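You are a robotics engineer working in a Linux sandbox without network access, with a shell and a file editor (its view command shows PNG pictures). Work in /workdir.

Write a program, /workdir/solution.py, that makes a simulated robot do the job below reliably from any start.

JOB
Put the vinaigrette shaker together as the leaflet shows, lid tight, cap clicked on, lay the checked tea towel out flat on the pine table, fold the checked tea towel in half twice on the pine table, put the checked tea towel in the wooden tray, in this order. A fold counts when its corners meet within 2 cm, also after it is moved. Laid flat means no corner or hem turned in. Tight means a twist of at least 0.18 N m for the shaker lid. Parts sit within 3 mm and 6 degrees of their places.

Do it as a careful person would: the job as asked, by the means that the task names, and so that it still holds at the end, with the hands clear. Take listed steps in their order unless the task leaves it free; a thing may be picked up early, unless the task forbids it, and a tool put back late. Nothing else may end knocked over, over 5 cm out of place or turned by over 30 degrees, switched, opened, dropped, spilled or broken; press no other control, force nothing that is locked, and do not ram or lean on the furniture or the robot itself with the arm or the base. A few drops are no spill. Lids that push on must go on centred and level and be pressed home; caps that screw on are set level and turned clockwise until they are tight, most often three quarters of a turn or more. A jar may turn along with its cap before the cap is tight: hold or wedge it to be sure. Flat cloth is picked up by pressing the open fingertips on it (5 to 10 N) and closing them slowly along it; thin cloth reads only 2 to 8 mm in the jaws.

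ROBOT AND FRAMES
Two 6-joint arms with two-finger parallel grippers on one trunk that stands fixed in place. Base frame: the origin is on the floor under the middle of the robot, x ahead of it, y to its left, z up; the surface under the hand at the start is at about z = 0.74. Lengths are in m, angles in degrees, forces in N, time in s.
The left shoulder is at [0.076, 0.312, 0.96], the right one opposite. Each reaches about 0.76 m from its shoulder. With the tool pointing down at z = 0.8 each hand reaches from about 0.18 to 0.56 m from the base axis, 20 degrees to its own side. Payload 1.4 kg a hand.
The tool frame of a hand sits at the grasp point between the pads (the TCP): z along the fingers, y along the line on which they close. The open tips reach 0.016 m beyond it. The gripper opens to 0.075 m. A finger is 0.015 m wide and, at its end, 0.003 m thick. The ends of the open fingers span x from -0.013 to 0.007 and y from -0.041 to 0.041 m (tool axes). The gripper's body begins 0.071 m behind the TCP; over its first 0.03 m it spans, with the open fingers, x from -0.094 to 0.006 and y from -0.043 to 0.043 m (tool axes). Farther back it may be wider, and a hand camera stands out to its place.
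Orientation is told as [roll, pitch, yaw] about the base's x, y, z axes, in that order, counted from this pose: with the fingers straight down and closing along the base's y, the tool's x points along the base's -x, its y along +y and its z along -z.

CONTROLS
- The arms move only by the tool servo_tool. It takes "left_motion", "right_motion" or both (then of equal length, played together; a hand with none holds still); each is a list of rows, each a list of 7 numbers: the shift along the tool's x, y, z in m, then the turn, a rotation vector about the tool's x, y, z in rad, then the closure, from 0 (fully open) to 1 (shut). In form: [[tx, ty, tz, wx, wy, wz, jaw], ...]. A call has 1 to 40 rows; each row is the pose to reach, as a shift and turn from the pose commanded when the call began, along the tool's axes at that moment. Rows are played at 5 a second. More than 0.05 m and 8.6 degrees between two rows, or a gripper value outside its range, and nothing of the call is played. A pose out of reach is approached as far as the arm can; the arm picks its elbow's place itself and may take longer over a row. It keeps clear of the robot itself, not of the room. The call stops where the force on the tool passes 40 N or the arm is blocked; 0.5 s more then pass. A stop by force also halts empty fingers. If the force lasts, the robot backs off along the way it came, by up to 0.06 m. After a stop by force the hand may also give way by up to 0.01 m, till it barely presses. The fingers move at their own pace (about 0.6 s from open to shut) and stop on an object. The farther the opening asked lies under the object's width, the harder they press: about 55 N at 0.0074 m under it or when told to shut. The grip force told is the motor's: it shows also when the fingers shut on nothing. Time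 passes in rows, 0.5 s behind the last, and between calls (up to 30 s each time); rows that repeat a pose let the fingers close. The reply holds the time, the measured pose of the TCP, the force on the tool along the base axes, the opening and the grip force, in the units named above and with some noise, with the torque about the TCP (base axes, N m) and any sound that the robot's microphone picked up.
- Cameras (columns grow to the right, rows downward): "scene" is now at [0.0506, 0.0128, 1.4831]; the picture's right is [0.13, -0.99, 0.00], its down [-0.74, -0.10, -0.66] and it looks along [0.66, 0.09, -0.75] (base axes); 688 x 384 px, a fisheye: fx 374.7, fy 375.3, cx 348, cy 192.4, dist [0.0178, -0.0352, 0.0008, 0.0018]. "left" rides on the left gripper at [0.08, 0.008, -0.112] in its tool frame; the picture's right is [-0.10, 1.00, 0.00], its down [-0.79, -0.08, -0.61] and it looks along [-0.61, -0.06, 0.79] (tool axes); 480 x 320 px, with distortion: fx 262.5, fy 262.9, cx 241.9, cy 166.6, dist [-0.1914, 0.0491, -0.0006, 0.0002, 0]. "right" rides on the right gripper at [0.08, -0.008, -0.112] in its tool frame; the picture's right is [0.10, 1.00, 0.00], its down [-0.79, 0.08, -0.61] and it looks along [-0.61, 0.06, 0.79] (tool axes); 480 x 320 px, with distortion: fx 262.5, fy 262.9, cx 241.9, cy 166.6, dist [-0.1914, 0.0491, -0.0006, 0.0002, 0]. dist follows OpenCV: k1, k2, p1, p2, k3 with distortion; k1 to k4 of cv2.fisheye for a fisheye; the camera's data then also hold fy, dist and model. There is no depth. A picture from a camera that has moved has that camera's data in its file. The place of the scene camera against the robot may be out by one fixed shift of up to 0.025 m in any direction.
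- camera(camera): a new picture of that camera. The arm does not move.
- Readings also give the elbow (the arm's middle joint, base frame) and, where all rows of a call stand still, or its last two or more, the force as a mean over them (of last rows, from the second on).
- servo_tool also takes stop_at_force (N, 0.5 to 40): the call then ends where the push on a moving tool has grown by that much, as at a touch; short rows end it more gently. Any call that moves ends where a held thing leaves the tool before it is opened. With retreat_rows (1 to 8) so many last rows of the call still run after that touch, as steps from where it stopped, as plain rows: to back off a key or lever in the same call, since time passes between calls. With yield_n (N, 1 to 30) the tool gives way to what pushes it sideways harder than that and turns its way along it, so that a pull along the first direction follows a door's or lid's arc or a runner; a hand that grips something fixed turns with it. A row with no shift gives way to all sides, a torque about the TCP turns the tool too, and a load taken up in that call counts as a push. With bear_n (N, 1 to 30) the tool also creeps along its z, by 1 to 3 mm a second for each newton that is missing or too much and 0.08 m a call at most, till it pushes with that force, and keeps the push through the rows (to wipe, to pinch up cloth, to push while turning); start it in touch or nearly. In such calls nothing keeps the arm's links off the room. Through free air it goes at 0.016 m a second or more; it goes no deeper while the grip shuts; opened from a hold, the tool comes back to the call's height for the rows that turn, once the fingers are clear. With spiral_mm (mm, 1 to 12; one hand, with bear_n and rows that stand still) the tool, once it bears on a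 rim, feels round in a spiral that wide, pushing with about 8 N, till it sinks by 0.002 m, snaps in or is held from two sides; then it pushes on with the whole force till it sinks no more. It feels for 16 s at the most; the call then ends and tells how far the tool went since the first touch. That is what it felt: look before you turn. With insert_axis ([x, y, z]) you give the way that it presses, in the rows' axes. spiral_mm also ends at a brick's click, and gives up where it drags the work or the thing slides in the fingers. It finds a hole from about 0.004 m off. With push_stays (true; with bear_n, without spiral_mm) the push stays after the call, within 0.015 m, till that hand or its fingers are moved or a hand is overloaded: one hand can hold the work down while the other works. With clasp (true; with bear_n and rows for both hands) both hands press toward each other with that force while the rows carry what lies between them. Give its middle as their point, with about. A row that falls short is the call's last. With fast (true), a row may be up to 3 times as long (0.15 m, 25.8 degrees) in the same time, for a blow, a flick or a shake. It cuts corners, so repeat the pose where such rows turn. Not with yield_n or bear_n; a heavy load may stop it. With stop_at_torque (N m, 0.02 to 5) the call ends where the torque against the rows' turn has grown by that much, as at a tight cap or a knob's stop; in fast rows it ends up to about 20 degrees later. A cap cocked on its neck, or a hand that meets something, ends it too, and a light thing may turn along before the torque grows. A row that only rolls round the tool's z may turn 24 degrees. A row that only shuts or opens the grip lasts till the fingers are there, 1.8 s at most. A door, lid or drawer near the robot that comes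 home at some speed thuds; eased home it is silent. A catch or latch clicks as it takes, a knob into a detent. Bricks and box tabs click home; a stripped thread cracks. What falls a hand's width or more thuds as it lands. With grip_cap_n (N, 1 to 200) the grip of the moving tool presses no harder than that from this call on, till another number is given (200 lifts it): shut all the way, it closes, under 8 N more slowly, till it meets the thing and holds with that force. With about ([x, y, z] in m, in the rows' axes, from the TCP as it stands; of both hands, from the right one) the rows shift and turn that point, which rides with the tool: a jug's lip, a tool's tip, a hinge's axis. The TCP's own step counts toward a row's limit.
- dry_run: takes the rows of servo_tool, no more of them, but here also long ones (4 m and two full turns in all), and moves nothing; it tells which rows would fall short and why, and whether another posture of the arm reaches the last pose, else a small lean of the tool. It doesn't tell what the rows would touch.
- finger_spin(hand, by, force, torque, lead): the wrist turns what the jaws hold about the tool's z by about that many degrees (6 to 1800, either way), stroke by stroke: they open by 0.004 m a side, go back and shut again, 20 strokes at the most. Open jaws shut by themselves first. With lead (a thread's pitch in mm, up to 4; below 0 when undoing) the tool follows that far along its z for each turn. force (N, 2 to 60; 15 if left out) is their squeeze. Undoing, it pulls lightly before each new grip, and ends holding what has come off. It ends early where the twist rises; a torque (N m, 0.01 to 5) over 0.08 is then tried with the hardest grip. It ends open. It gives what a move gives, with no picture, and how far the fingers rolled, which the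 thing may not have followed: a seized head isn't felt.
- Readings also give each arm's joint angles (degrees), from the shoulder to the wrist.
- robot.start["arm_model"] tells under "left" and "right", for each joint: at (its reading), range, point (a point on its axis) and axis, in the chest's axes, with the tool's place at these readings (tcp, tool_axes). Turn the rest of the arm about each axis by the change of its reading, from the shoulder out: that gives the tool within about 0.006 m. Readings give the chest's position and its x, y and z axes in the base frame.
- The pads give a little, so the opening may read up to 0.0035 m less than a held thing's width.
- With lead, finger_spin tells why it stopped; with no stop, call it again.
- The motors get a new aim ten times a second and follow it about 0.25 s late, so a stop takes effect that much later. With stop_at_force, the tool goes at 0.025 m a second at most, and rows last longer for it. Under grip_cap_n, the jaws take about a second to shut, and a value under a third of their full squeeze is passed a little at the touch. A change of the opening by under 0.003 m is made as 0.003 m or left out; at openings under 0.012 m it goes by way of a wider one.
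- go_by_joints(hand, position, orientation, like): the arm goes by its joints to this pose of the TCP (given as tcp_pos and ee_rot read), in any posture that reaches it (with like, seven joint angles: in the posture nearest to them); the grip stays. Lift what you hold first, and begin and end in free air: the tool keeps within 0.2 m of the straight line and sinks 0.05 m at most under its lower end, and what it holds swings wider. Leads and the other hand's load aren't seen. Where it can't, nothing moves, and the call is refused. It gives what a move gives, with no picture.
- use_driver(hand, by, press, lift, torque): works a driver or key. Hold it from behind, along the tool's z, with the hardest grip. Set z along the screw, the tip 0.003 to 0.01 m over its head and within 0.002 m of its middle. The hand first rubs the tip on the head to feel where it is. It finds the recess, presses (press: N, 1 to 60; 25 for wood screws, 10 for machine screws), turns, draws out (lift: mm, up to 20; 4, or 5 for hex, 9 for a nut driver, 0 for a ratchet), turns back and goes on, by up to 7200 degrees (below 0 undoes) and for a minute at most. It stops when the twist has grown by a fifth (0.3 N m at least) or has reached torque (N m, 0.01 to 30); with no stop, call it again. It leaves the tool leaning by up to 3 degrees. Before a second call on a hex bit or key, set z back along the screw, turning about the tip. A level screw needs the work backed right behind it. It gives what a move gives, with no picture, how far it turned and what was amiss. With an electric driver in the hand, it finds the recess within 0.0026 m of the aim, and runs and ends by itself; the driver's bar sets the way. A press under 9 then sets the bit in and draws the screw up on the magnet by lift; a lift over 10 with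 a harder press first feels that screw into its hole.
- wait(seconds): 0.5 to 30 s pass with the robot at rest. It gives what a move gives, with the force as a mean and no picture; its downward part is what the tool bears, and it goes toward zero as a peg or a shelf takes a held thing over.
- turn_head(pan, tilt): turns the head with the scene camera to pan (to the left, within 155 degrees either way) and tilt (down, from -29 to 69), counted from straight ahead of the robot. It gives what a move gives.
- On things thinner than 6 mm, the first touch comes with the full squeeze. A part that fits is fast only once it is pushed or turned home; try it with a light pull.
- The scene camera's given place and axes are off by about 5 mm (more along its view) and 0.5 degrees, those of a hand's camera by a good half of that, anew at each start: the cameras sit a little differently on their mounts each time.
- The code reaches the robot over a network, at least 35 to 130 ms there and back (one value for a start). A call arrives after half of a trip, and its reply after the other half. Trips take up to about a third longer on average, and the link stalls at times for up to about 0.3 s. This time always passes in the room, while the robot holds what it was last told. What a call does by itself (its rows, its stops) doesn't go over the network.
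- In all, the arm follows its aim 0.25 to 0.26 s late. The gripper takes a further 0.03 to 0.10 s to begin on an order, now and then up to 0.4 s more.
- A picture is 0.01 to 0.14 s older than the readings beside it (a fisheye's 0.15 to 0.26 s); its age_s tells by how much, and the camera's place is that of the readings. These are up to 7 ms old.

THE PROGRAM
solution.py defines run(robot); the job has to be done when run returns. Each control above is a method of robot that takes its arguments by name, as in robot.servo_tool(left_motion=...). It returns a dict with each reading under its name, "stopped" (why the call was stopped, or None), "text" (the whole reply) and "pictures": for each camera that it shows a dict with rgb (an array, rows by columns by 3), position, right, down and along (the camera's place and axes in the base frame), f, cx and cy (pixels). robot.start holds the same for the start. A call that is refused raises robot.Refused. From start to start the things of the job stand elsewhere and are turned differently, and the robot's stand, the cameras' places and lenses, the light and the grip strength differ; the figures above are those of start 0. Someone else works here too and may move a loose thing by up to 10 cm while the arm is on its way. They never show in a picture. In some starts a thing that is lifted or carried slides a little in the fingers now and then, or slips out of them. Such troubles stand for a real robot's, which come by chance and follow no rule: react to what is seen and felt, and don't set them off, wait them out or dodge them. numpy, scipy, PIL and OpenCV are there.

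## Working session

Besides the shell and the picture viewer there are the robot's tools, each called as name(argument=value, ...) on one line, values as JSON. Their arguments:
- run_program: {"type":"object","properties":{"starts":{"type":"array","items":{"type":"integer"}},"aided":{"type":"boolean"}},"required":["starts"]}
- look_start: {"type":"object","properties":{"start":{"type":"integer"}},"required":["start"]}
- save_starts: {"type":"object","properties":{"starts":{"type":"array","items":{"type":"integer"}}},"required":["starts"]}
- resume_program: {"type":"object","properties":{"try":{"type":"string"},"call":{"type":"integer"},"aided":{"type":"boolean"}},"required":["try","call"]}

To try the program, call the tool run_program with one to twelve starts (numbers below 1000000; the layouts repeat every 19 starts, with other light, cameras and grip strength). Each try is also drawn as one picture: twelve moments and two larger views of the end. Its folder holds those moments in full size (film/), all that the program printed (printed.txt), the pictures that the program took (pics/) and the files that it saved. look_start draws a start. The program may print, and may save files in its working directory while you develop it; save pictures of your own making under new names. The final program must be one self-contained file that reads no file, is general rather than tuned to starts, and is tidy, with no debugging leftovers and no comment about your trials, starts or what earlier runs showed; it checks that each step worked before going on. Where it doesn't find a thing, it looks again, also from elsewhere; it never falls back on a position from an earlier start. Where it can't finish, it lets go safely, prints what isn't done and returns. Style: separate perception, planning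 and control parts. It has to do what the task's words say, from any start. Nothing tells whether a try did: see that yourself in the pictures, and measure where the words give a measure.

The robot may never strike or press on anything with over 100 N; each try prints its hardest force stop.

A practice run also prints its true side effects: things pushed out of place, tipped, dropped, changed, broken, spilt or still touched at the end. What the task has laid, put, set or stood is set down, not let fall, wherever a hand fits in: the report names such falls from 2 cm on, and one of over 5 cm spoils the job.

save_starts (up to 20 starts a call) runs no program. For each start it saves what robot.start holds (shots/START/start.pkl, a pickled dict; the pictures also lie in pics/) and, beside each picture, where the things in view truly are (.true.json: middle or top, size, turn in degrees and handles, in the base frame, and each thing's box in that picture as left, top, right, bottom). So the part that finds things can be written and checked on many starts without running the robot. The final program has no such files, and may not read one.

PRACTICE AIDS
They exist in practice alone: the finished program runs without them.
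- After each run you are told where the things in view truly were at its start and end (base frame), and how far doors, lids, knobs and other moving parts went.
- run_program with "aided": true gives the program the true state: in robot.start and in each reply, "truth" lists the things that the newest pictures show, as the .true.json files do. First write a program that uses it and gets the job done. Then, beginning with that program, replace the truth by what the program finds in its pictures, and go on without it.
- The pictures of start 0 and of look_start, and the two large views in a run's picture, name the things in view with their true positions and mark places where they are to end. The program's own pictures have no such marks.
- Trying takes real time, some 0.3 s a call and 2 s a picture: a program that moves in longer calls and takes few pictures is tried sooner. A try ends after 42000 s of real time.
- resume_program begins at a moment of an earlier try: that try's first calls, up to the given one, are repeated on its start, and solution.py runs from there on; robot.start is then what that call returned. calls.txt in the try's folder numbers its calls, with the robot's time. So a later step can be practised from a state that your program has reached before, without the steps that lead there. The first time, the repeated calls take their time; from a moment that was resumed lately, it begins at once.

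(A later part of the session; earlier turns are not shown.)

```bash
cd /workdir/dev; cat > /tmp/q.py <<'E'
from env import *
L=load_log('030_start63'); arms,err,(layout,parts)=unplain(pickle.loads(L['states']['cal'][1])); A=arms[0]
cap=parts[CAP]; room=Room(layout,[]); P=plan_grasp(A,cap,room)
print(cap.middle,P and (P.p,round(yaw_of(P)),round(angle_between(P.R[:,2],-UP)),[round(body_gap(A,A.joints_for(P.raised(h))),4) for h in (0,0.04,0.08,0.12,0.18)],awkwardness(A,P,room,gap_for(CAP))))
for x in (0.2,0.21,0.22,0.24):
  for y in (0.0,0.07,0.15,0.25,0.35):
    P=plan_grasp(A,part_at(CAP,vec(x,y,0.7485)),room); print(x,y,P and (round(yaw_of(P)),round(angle_between(P.R[:,2],-UP)),round(body_gap(A,A.joints_for(P)),3),round(awkwardness(A,P,room,gap_for(CAP)),1)),end=' | ')
  print()
L=load_log('030_start59'); arms,err,(layout,parts)=unplain(pickle.loads(L['states']['cal'][1])); A=arms[0]
room=Room(layout,[p for k,p in parts.items() if k is not BOTTLE]); site=plan_site(A,room,parts[BOTTLE]); print('site',site)
g,p=plan_relaying(A,parts[BOTTLE],site,room); laid=Part(BOTTLE,p.then(g.inverse().then(parts[BOTTLE].pose))); print(laid.middle,laid.axis)
for pitch,pose in lying_grasps(laid,range(20,71,10),0.07):
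    grip=pose.inverse().then(laid.pose); Q=plan_placing(A,grip,standing(BOTTLE,site),room)
    print(pitch,round(awkwardness(A,pose,room,WIDEST),1),Q and (round(awkwardness(A,Q,room,WIDEST),1),round(A.margin(Q)),round(room.clearance(Q,WIDEST),3)))
pts,c=free_places(A,room,BOTTLE.radius,0.11); print(len(pts),pts[np.argsort(c)[:8]],np.sort(c)[:8])
E
python3 /tmp/q.py; python3 - <<'E'
import json,glob
for k in range(19):
    t=json.load(open(sorted(glob.glob(f'/workdir/shots/{k}/pics/*scene*.true.json'))[0])); t=t if isinstance(t,list) else t.get('things',t)
    print(k,[(x['name'].split()[0][:4],x['centre'][:2]) for x in t if x['name'] in('spout cap','shaker lid','strainer insert','vinaigrette shaker')])
E
```

```text
0 [('vina', [0.379, 0.209]), ('stra', [0.478, 0.251]), ('shak', [0.338, 0.304]), ('spou', [0.278, 0.161])]
1 [('vina', [0.393, 0.081]), ('stra', [0.446, 0.343]), ('shak', [0.354, 0.296]), ('spou', [0.211, 0.14])]
2 [('vina', [0.562, 0.237]), ('stra', [0.364, 0.342]), ('shak', [0.264, 0.346]), ('spou', [0.333, 0.216])]
3 [('vina', [0.383, 0.075]), ('stra', [0.372, 0.317]), ('shak', [0.294, 0.274]), ('spou', [0.286, 0.131])]
4 [('vina', [0.57, 0.222]), ('stra', [0.386, 0.317]), ('shak', [0.357, 0.236]), ('spou', [0.298, 0.166])]
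5 [('vina', [0.568, 0.199]), ('stra', [0.406, 0.342]), ('shak', [0.308, 0.396]), ('spou', [0.326, 0.236])]
6 [('vina', [0.508, 0.12]), ('stra', [0.455, 0.32]), ('shak', [0.29, 0.324]), ('spou', [0.221, 0.067])]
7 [('vina', [0.412, 0.199]), ('stra', [0.397, 0.331]), ('shak', [0.308, 0.271]), ('spou', [0.28, 0.192])]
8 [('vina', [0.536, 0.106]), ('stra', [0.457, 0.277]), ('shak', [0.321, 0.347]), ('spou', [0.251, 0.076])]
9 [('vina', [0.513, 0.185]), ('stra', [0.443, 0.354]), ('shak', [0.257, 0.418]), ('spou', [0.306, 0.14])]
10 [('vina', [0.458, 0.108]), ('stra', [0.391, 0.342]), ('shak', [0.251, 0.28]), ('spou', [0.321, 0.061])]
11 [('vina', [0.38, 0.198]), ('stra', [0.457, 0.336]), ('shak', [0.321, 0.326]), ('spou', [0.302, 0.161])]
12 [('vina', [0.509, 0.074]), ('stra', [0.448, 0.303]), ('shak', [0.282, 0.337]), ('spou', [0.346, 0.157])]
13 [('vina', [0.437, 0.268]), ('stra', [0.399, 0.439]), ('shak', [0.306, 0.414]), ('spou', [0.327, 0.158])]
14 [('vina', [0.465, 0.147]), ('stra', [0.414, 0.263]), ('shak', [0.304, 0.223]), ('spou', [0.31, 0.013])]
15 [('vina', [0.51, 0.137]), ('stra', [0.44, 0.343]), ('shak', [0.313, 0.318]), ('spou', [0.289, 0.113])]
16 [('vina', [0.387, -0.028]), ('stra', [0.367, 0.234]), ('shak', [0.485, 0.213]), ('spou', [0.331, 0.096])]
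17 [('vina', [0.412, 0.078]), ('stra', [0.419, 0.279]), ('shak', [0.32, 0.309]), ('spou', [0.344, 0.199])]
18 [('vina', [0.419, 0.075]), ('stra', [0.47, 0.217]), ('shak', [0.308, 0.17]), ('spou', [0.291, -0.061])]Traceback (most recent call last):
  File "/tmp/q.py", line 1, in <module>
    from env import *
ModuleNotFoundError: No module named 'env'
```

```bash
cd /workdir/dev; cp /tmp/q.py q3.py; python3 q3.py
```

```text
[0.219 0.064 0.748] (array([0.221, 0.067, 0.759]), 60, 20, [np.float64(0.0198), np.float64(0.0205), np.float64(0.02), np.float64(0.0274), np.float64(0.0564)], np.float64(5.005800597633792))
0.2 0.0 (15, 20, np.float64(0.009), np.float64(7.5)) | 0.2 0.07 (0, 20, np.float64(0.01), np.float64(6.4)) | 0.2 0.15 (0, 20, np.float64(0.011), np.float64(6.2)) | 0.2 0.25 (0, 20, np.float64(0.009), np.float64(6.4)) | 0.2 0.35 (45, 20, np.float64(0.009), np.float64(6.7)) | 
0.21 0.0 (30, 20, np.float64(0.016), np.float64(5.6)) | 0.21 0.07 (45, 20, np.float64(0.016), np.float64(5.7)) | 0.21 0.15 (60, 20, np.float64(0.014), np.float64(5.9)) | 0.21 0.25 (0, 20, np.float64(0.009), np.float64(6.7)) | 0.21 0.35 (30, 20, np.float64(0.009), np.float64(6.7)) | 
0.22 0.0 (45, 20, np.float64(0.018), np.float64(5.2)) | 0.22 0.07 (60, 20, np.float64(0.02), np.float64(4.9)) | 0.22 0.15 (60, 20, np.float64(0.019), np.float64(5.0)) | 0.22 0.25 None | 0.22 0.35 (0, 20, np.float64(0.008), np.float64(6.9)) | 
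0.24 0.0 (-75, 0, np.float64(0.014), np.float64(5.0)) | 0.24 0.07 (-75, 0, np.float64(0.014), np.float64(5.0)) | 0.24 0.15 (-75, 0, np.float64(0.014), np.float64(5.0)) | 0.24 0.25 (-75, 0, np.float64(0.016), np.float64(6.3)) | 0.24 0.35 (-75, 0, np.float64(0.017), np.float64(6.3)) | 
site [0.33 0.09 0.74]
[0.32  0.08  0.768] [ 0.646  0.763 -0.016]
20 1.0 None
20 1.1 (np.float64(2.9), 15, np.float64(0.008))
30 1.0 None
30 1.9 (np.float64(0.2), 15, 0.03)
40 1.7 (np.float64(1.0), 21, np.float64(0.017))
40 inf (np.float64(0.1), 20, 0.03)
50 inf (np.float64(0.4), 25, 0.03)
50 inf (np.float64(0.1), 28, 0.03)
60 inf (np.float64(0.4), 22, 0.03)
60 inf (np.float64(0.1), 39, 0.03)
70 inf (np.float64(0.3), 22, 0.03)
70 inf (np.float64(0.0), 50, 0.03)
374 [[0.35 0.48 0.74]
 [0.34 0.49 0.74]
 [0.33 0.5  0.74]
 [0.34 0.5  0.74]
 [0.32 0.09 0.74]
 [0.33 0.09 0.74]
 [0.35 0.49 0.74]
 [0.34 0.48 0.74]] [0.011 0.013 0.032 0.033 0.046 0.051 0.054 0.057]
```

```bash
cd /workdir/dev; python3 - <<'E'
def sub(p,a,b,n=1):
    s=open(p).read(); assert a in s,(p,a); open(p,'w').write(s.replace(a,b) if n==0 else s.replace(a,b,n))
def between(p,a,b,new):
    s=open(p).read(); i=s.index(a); j=s.index(b,i); open(p,'w').write(s[:i]+new+s[j:])
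between('src/20_view.py','    score, tray = best_rectangle(np.where(hidden','    trace("tray"','''    inside, outside = np.where(hidden, 0.8, tray), np.where(hidden, 0.6, 1 - tray)
    lengthwise, crosswise = (best_rectangle(inside, outside, WORKTOP, TRAY_SIZE, range(first, first + 90, 2)) for first in (-45, 45))
    score, tray = crosswise if crosswise[0] > lengthwise[0] + 0.12 else lengthwise
''')
between('src/30_planning.py','def plan_raising(','STROKE, THREAD_PITCH','''def raisings(arm, bottle, site, room):
    """The (cost, grasp) choices on the lying bottle with which it can be stood on the site."""
    for pitch, pose in lying_grasps(bottle, range(30, 61, 10), 0.07):
        cost = awkwardness(arm, pose, room, WIDEST)
        if cost < math.inf and (placing := plan_placing(arm, pose.inverse().then(bottle.pose), standing(BOTTLE, site), room)):
            yield cost + awkwardness(arm, placing, room, WIDEST) + abs(pitch - 50) / 20, pose


def plan_relaying(arm, bottle, site, room):
    """A grasp on the lying bottle, and the tool's pose that lays it where it is easily raised; or None."""
    grasps = sorted(((awkwardness(arm, pose, room, WIDEST) + abs(pitch) / 25, pose)
                     for pitch, pose in lying_grasps(bottle, range(-40, 41, 10), 0.06)), key=lambda option: option[0])
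    points, costs = free_places(arm, room, 0.045, 0.1)
    options = []
    for (cost, grasp), point in itertools.product(grasps[:3], points[np.argsort(costs)][:60:6]):
        for turn in (90, -90, 120, -120, 150, -150, 180) if cost < math.inf else ():
            turned = rotation(UP * (arm.outward(point) + turn - bearing(bottle.axis)))
            shift = point + UP * BOTTLE.radius - bottle.middle
            pose, laid = (each.turned(turned, bottle.middle).shifted(shift) for each in (grasp, bottle.pose))
            laid = Part(BOTTLE, laid)
            level = len({room.layout.board.distance(laid.at(height)) < 0.005 for height in (0, 0.06, 0.12)}) == 1
            if level and room.distance(laid.surface()) > 0.015 and awkwardness(arm, pose, room, WIDEST) < 4:
                options += [(cost + later, (grasp, pose)) for later, _ in raisings(arm, laid, site, room)]
        if any(total < cost + 2 for total, _ in options):
            break
    return best(options)


''')
sub('src/30_planning.py','room.layout.board.centre[1] + 0.13 - points','room.layout.board.centre[1] + 0.24 - points')
sub('src/52_shaker.py','''plan_raising(self.arm, bottle, site, room) is None:
            grasp, pose = plan_relaying(self.arm, bottle, site, room) or (None, None)
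            self.pick(BOTTLE, grasp)
            self.rig.travel(self.arm, pose.raised(0.03))
            self.lower(pose, 4)''','''not any(cost < 5 for cost, _ in raisings(self.arm, bottle, site, room)) and (
                relaying := plan_relaying(self.arm, bottle, site, room)):
            grasp, pose = relaying
            self.pick(BOTTLE, grasp)
            self.rig.travel(self.arm, pose.raised(0.03))
            self.lower(pose, 4)''')
sub('src/52_shaker.py','self.pick(BOTTLE, plan_raising(self.arm, bottle, site, room) if','self.pick(BOTTLE, best(raisings(self.arm, bottle, site, room)) if')
sub('src/52_shaker.py','''        self.lower(self.carry(goal), 4)
        self.let_go(goal.kind)
        self.parts[goal.kind] = goal
''','''        self.lower(self.carry(goal), 4)
        foot = at_height(self.in_hand().pose.p, goal.pose.p[2])
        self.let_go(goal.kind)
        self.parts[goal.kind] = standing(goal.kind, foot)

    def put_back(self):
        """Sets the held part down on a free place: upright if that can be done, else as it was taken."""
        kind, room = self.held.kind, self.room()
        self.rig.travel(self.arm, overhead(self.arm, self.arm.target))
        try:
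            self.put(standing(kind, plan_site(self.arm, room, self.in_hand())))
        except Dropped:
            raise
        except Trouble:
            self.rig.travel(self.arm, self.taken_at.raised(0.03))
            self.lower(self.taken_at, 4)
            self.let_go(kind)
''')
sub('src/52_shaker.py','''            rig.travel(arm, overhead(arm, arm.target))
            self.put(standing(self.held.kind, plan_site(arm, self.room(), self.in_hand())))
''','''            with contextlib.suppress(Dropped):
                self.put_back()
''')
sub('src/52_shaker.py','        self.held = None\n\n    def room','        self.held, self.taken_at = None, None\n\n    def room')
sub('src/52_shaker.py','        self.held = Part(kind, centred(grip, kind))\n','        self.held, self.taken_at = Part(kind, centred(grip, kind)), pose\n')
p='src/60_towel.py'
between(p,'    def work_jaws(','        self.rig.straight({arm: arm.pose.raised(0.006)','''    def work_jaws(self, goals, gap, rows):
        """Opens or shuts the fingers on cloth while the hands go to {arm: Pose}.

        Cloth that gives in the jaws ends a call as if it had been dropped, so the call is taken up again.
        """
        push = {arm: arm.load for arm in goals}
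        for _ in range(4):
            with contextlib.suppress(Dropped):
                return self.rig.follow({arm: [pose] for arm, pose in goals.items()}, gap=gap, push=push, least=rows, hold=3, free=False)
            for arm in goals:
                arm.gap, rows = arm.opening, 4

    def pinch(self, inwards, sags, advance=0.0):
        """Shuts the pressing fingers along the cloth and lifts them clear.

        {arm: bearing} leads into the cloth; the hands may advance that way as they shut.
        """
        self.work_jaws({arm: arm.target.shifted(heading(inward) * advance) for arm, inward in inwards.items()}, 0, rows=8)
''')
sub(p,'self.work_jaws(arms, gap, rows=5)','self.work_jaws({arm: arm.target for arm in arms}, gap, rows=5)')
between(p,'    def draw_in(','        wall, end =','''    def draw_in(self, sheet, lift=0.05, depth=0.03, gap=0.048):
        """Takes the towel by the middle of its crease and draws it low over the tray's wall.

        One finger pins all layers while the other, on the table, pushes the crease up against it.
        """
        right, tray = self.rig.right, self.layout.tray
        crease, out = sheet.at(sheet.size[0] / 2, 0), heading(sheet.yaw)
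        pose = plan_pinch(self.rig.arms, right, crease + out * (gap / 2 - depth), [(0, sheet.yaw + 90)], self.room, gap)
        if pose is None:
            raise Trouble("the towel's crease is out of reach")
        pose = pose.turned(rotation(np.cross(UP, out) * 4.5), pose.to_base(TIPS)).raised(0.002)
        self.hover({right: pose})
        beyond = self.glance(right, crease).edge_offset(crease, heading(sheet.yaw + 90), out, (-0.03, 0.03), 0.03)
        if beyond is None:
            raise Trouble("the towel is not where it was")
        sags = self.press_on({right: pose.shifted(out * beyond)}, gap, 9)
        self.level([right], gap)
        self.pinch({right: sheet.yaw + 180}, sags, gap / 2)
''')
sub(p,'TRAY_SIZE[1] / 2, 0.012 - sheet.half(0)','TRAY_SIZE[1] / 2, depth - 0.01 - sheet.half(0)')
E
cat > y1.py <<'E'
def shaker_first(robot):
    rig=Rig(robot); layout,views=calibrate(rig); job=ShakerJob(rig,layout,views)
    checkpoint('cal',rig,(layout,job.parts))
    for k,(name,step) in enumerate(job.steps()):
        for tries in range(3):
            try: step(); break
            except Trouble as t:
                trace('TROUBLE',name,t,level=0); job.free_hands()
        else: break
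    park(rig); rig.look(); trace(truths()); PARTS[0]=job.parts; checkpoint('done',rig,(layout,job.parts))
    return rig,layout,job.parts
def stow(job,**o):
    S=Sheet(job.survey(),-35); job.turn_to_tray(S); S=Sheet(job.survey(),job.layout.tray.yaw-90); trace('turned',mm(S.size),*uv(S.yaw)); mark('turned',job)
    job.draw_in(S,**o); job.survey(); trace('stowed',*uv(S.yaw),level=0); mark('stowed',job)
def folds(job,S,d1=0.0,d2=0.0):
    job.fold_across(S,d1); S=Sheet(job.survey(),0); trace('fold1',mm(S.size),*uv(S.yaw),level=0); mark('fold1',job)
    job.fold_again(S,d2); S=Sheet(job.survey(),-35); trace('fold2',mm(S.size),*uv(S.yaw),level=0); mark('fold2',job)
def towel(job,rounds=3):
    S=job.spread(rounds); mark('flat',job); folds(other(job,Folder),S); stow(other(job,Stower))
def body(robot):
    rig,layout,parts=shaker_first(robot); towel(Spreader(rig,layout,parts.values()))
E
cat > fk.py <<'E'
"""kinematic dry run of the towel moves in every saved layout"""
from fake import *
import time
LAY=pickle.load(open('layouts.pkl','rb'))
base=FakeRig('030_start62','done'); arms0=pickle.dumps(plain(base.arms))
def fresh(layout,cls):
    rig=base; rig.arms=unplain(pickle.loads(arms0)); rig.left,rig.right=rig.arms; job=cls(rig,layout,[]); rig.room=job.room; rig.view=None; rig.rows=0; return job
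sol_dev.towel_held=lambda a:''; sol_dev.spy=lambda *a:None; sol_dev.mark=lambda *a:None
def corners(job,side,grow=0):
    P=job.place; return {a:Corner(P.at(side*0.17-grow,a.side*0.24),heading(P.yaw-a.side*(90+45*side))) for a in job.rig.arms}
def grab(job,cs,facing):
    poses={a:job.corner_pose(a,c,facing,0.018) for a,c in cs.items()}
    print('  grab',[p and (round(yaw_of(p)),round(angle_between(p.R[:,2],-UP)),mm(norm(p.to_base(TIPS)-cs[a].tip))) for a,p in poses.items()])
    if None in poses.values(): raise Trouble('no pose')
    job.hover(poses); job.pinch({a:bearing(c.inward) for a,c in cs.items()},job.press_on(poses,0.05,8))
def stretch(self,station,span,trailing):
    s=0.6 if trailing==0 else 0.46; self.abreast([station],s,trailing); return s
Spreader.stretch=stretch; Spreader.survey=lambda s:None; Spreader.hem=lambda s,c,side:corners(s,side)
for k in [int(a) for a in sys.argv[1:]] or LAY:
    layout=unplain(LAY[k][1]); job=fresh(layout,Spreader); L,R=job.rig.arms; print('LAYOUT',k,job.place.centre,job.place.yaw,round(room_beyond(layout,job.place)+job.place.centre[0],3),np.round(lane(layout),2))
    for name,f in (('far',lambda:(grab(job,corners(job,1,0.05),True),job.lay_out(0.45))),('far2',lambda:(grab(job,corners(job,1),True),job.free_hands())),('near',lambda:(grab(job,corners(job,-1),False),job.draw_back(0.45)))):
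        job=fresh(layout,Spreader); sol_dev.LOG['lines'].clear(); t0=time.time()
        try: f()
        except Trouble as t: print('  TROUBLE',name,t)
        print('  ',name,job.rig.rows,round(time.time()-t0,1),[l.split('carry ')[1] for l in sol_dev.LOG['lines'] if 'carry' in l][-3:])
E
python3 fk.py 2>&1 | cut -c1-260 | awk '/close/{c++; if(c%6!=1) next} {print}' | head -150
```

```text
LAYOUT 0 [ 0.407 -0.085] -2 0.598 [-0.35  0.16]
  grab [(43, 8, 18), (-47, 24, 18)]
  close right [ 0.501 -0.31   0.764] 0.007
   far 177 7.4 ['0.293 [(32, 32, 43, 0), (42, 42, -47, 0)]', '0.323 [(34, 34, 43, 0), (52, 52, -47, 0)]', '0.287 [(32, 10, 43, 0), (48, 7, -47, 0)]']
  grab [(43, 24, 18), (-47, 16, 18)]
   far2 105 0.6 []
  grab [(-47, 24, 18), (43, 16, 18)]
   near 164 6.7 ['0.229 [(47, 47, -47, 0), (40, 40, 43, 0)]', '0.239 [(54, 54, -47, 0), (47, 47, 43, 0)]', '0.2 [(51, 5, -47, 0), (44, 4, 43, 0)]']
LAYOUT 2 [0.407 0.01 ] -6 0.615 [-0.23  0.21]
  grab [(39, 8, 18), (-51, 24, 18)]
  close right [ 0.485 -0.221  0.764] 0.006
   far 173 7.4 ['0.297 [(37, 37, 39, 0), (40, 40, -51, 0)]', '0.333 [(43, 43, 39, 0), (43, 43, -52, 0)]', '0.288 [(40, 10, 39, 0), (43, 6, -51, 0)]']
  grab [(39, 24, 18), (-51, 8, 18)]
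   far2 102 0.6 []
  grab [(-51, 8, 20), (39, 24, 18)]
  close right [ 0.231 -0.196  0.784] 0.005
  close right [ 0.231 -0.196  0.762] 0.008
   near 164 6.4 ['0.228 [(48, 48, -51, 0), (42, 42, 39, 0)]', '0.238 [(55, 55, -51, 0), (48, 48, 39, 0)]', '0.203 [(52, 6, -51, 0), (45, 5, 39, 0)]']
LAYOUT 6 [ 0.407 -0.015] -6 0.615 [-0.27  0.18]
  grab [(39, 8, 18), (-51, 0, 18)]
  close right [ 0.53  -0.257  0.785] 0.001
  close right [ 0.538 -0.258  0.768] 0.001
  close right [ 0.538 -0.258  0.812] 0.003
   far 175 7.0 ['0.299 [(36, 36, 39, 0), (43, 43, -51, 0)]', '0.332 [(41, 41, 39, 0), (46, 44, -54, 0)]', '0.288 [(38, 11, 39, 0), (45, 5, -51, 0)]']
  grab [(39, 24, 18), (-51, 32, 18)]
   far2 103 0.6 []
  grab [(-51, 8, 20), (39, 24, 18)]
   near 165 6.5 ['0.228 [(49, 49, -51, 0), (42, 42, 39, 0)]', '0.238 [(56, 56, -51, 0), (48, 48, 39, 0)]', '0.202 [(53, 6, -51, 0), (45, 5, 39, 0)]']
LAYOUT 10 [ 0.407 -0.025] 0 0.613 [-0.29  0.16]
  grab [(45, 0, 18), (-45, 0, 18)]
  close right [ 0.514 -0.252  0.76 ] 0.007
  close right [ 0.514 -0.252  0.76 ] 0.007
  close right [ 0.544 -0.253  0.803] 0.006
  close right [ 0.562 -0.253  0.768] 0.001
  close right [ 0.562 -0.253  0.793] 0.002
   far 172 6.8 ['0.302 [(38, 38, 45, 0), (40, 40, -45, 0)]', '0.335 [(44, 44, 45, 0), (48, 48, -45, 0)]', '0.289 [(41, 6, 45, 0), (44, 8, -45, 0)]']
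  grab [(45, 16, 18), (-45, 32, 18)]
   far2 101 0.6 []
  grab [(-45, 16, 20), (45, 16, 18)]
   near 163 6.1 ['0.231 [(46, 46, -45, 0), (45, 45, 45, 0)]', '0.241 [(52, 52, -45, 0), (51, 51, 45, 0)]', '0.202 [(49, 5, -45, 0), (48, 5, 45, 0)]']
LAYOUT 5 [ 0.407 -0.045] -4 0.615 [-0.3  0.2]
  grab [(41, 8, 18), (-49, 0, 18)]
  TROUBLE far a pose is out of the right arm's reach
   far 89 3.0 ['0.273 [(27, 27, 41, 0), (27, 27, -49, 0)]', '0.298 [(35, 35, 41, 0), (44, 44, -49, 0)]', '0.325 [(39, 39, 41, 0), (49, 49, -52, 0)]']
  grab [(41, 24, 18), (-49, 8, 18)]
   far2 105 0.6 []
  grab [(-49, 24, 18), (41, 24, 18)]
   near 164 6.1 ['0.229 [(49, 49, -49, 0), (42, 42, 41, 0)]', '0.239 [(56, 56, -49, 0), (49, 49, 41, 0)]', '0.201 [(53, 6, -49, 0), (46, 5, 41, 0)]']
LAYOUT 7 [ 0.407 -0.035] -6 0.612 [-0.28  0.17]
  grab [(39, 8, 18), (-51, 0, 18)]
  close left [0.584 0.176 0.768] 0.005
  close left [0.584 0.176 0.773] 0.008
   far 175 6.9 ['0.299 [(35, 35, 39, 0), (44, 44, -51, 0)]', '0.33 [(40, 40, 39, 0), (49, 46, -56, 0)]', '0.288 [(36, 12, 39, 0), (46, 6, -51, 0)]']
  grab [(39, 32, 18), (-51, 8, 18)]
   far2 105 0.6 []
  grab [(-51, 8, 20), (39, 24, 18)]
   near 164 6.5 ['0.229 [(50, 50, -51, 0), (41, 41, 39, 0)]', '0.238 [(56, 56, -51, 0), (47, 47, 39, 0)]', '0.201 [(53, 5, -51, 0), (44, 5, 39, 0)]']
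LAYOUT 16 [ 0.407 -0.135] -2 0.589 [-0.4   0.06]
  grab [(43, 16, 18), (-47, 0, 18)]
   far 180 7.1 ['0.29 [(28, 28, 43, 0), (43, 43, -47, 0)]', '0.288 [(28, 28, 43, 0), (51, 51, -47, 0)]', '0.279 [(26, 13, 43, 0), (47, 9, -47, 0)]']
  grab [(43, 40, 19), (-47, 16, 18)]
   far2 109 0.6 []
  grab [(-47, 16, 20), (43, 16, 18)]
   near 162 6.9 ['0.229 [(49, 49, -47, 0), (39, 39, 43, 0)]', '0.238 [(55, 55, -47, 0), (45, 45, 43, 0)]', '0.199 [(52, 5, -47, 0), (42, 4, 43, 0)]']
LAYOUT 4 [ 0.407 -0.08 ] 0 0.585 [-0.35  0.16]
  grab [(45, 0, 18), (-45, 0, 18)]
  close right [ 0.514 -0.307  0.76 ] 0.007
   far 175 7.1 ['0.298 [(33, 33, 45, 0), (41, 41, -45, 0)]', '0.324 [(35, 35, 45, 0), (49, 49, -45, 0)]', '0.287 [(32, 7, 45, 0), (46, 8, -45, 0)]']
  grab [(45, 24, 18), (-45, 16, 18)]
   far2 105 0.6 []
  grab [(-60, 24, 18), (45, 16, 18)]
   near 170 6.7 ['0.227 [(43, 43, -60, 0), (39, 39, 45, 0)]', '0.235 [(49, 49, -60, 0), (46, 46, 45, 0)]', '0.183 [(46, 4, -60, 0), (43, 3, 45, 0)]']
LAYOUT 3 [ 0.407 -0.085] 0 0.609 [-0.35  0.17]
  grab [(45, 0, 18), (-45, 24, 18)]
  close right [ 0.509 -0.307  0.761] 0.005
   far 176 7.4 ['0.295 [(32, 32, 45, 0), (41, 41, -45, 0)]', '0.32 [(34, 34, 45, 0), (49, 49, -45, 0)]', '0.285 [(32, 8, 45, 0), (46, 8, -45, 0)]']
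  grab [(45, 32, 18), (-45, 16, 18)]
   far2 105 0.6 []
  grab [(-45, 24, 18), (45, 16, 18)]
   near 163 6.4 ['0.23 [(48, 48, -45, 0), (43, 43, 45, 0)]', '0.24 [(54, 54, -45, 0), (50, 50, 45, 0)]', '0.2 [(51, 5, -45, 0), (47, 5, 45, 0)]']
LAYOUT 1 [ 0.407 -0.05 ] -6 0.615 [-0.3   0.17]
  grab [(39, 8, 18), (-51, 8, 18)]
  TROUBLE far a pose is out of the right arm's reach
   far 90 2.8 ['0.26 [(27, 27, 39, 0), (27, 27, -51, 0)]', '0.297 [(34, 34, 39, 0), (45, 45, -51, 0)]', '0.285 [(38, 38, 39, 0), (61, 61, -48, 0)]']
  grab [(39, 24, 18), (-51, 8, 18)]
   far2 105 0.6 []
  grab [(-51, 8, 20), (39, 24, 18)]
   near 164 6.4 ['0.229 [(51, 51, -51, 0), (41, 41, 39, 0)]', '0.238 [(57, 57, -51, 0), (47, 47, 39, 0)]', '0.201 [(54, 6, -51, 0), (44, 5, 39, 0)]']
LAYOUT 9 [0.407 0.015] -2 0.615 [-0.25  0.24]
  grab [(43, 0, 18), (-47, 0, 18)]
   far 172 6.6 ['0.301 [(40, 40, 43, 0), (38, 38, -47, 0)]', '0.33 [(47, 47, 43, 0), (44, 44, -47, 0)]', '0.289 [(44, 7, 43, 0), (41, 7, -47, 0)]']
  grab [(43, 16, 18), (-47, 16, 18)]
   far2 100 0.6 []
  grab [(-47, 16, 20), (43, 16, 18)]
   near 164 6.0 ['0.23 [(46, 46, -47, 0), (45, 45, 43, 0)]', '0.239 [(52, 52, -47, 0), (51, 51, 43, 0)]', '0.203 [(49, 5, -47, 0), (48, 5, 43, 0)]']
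```

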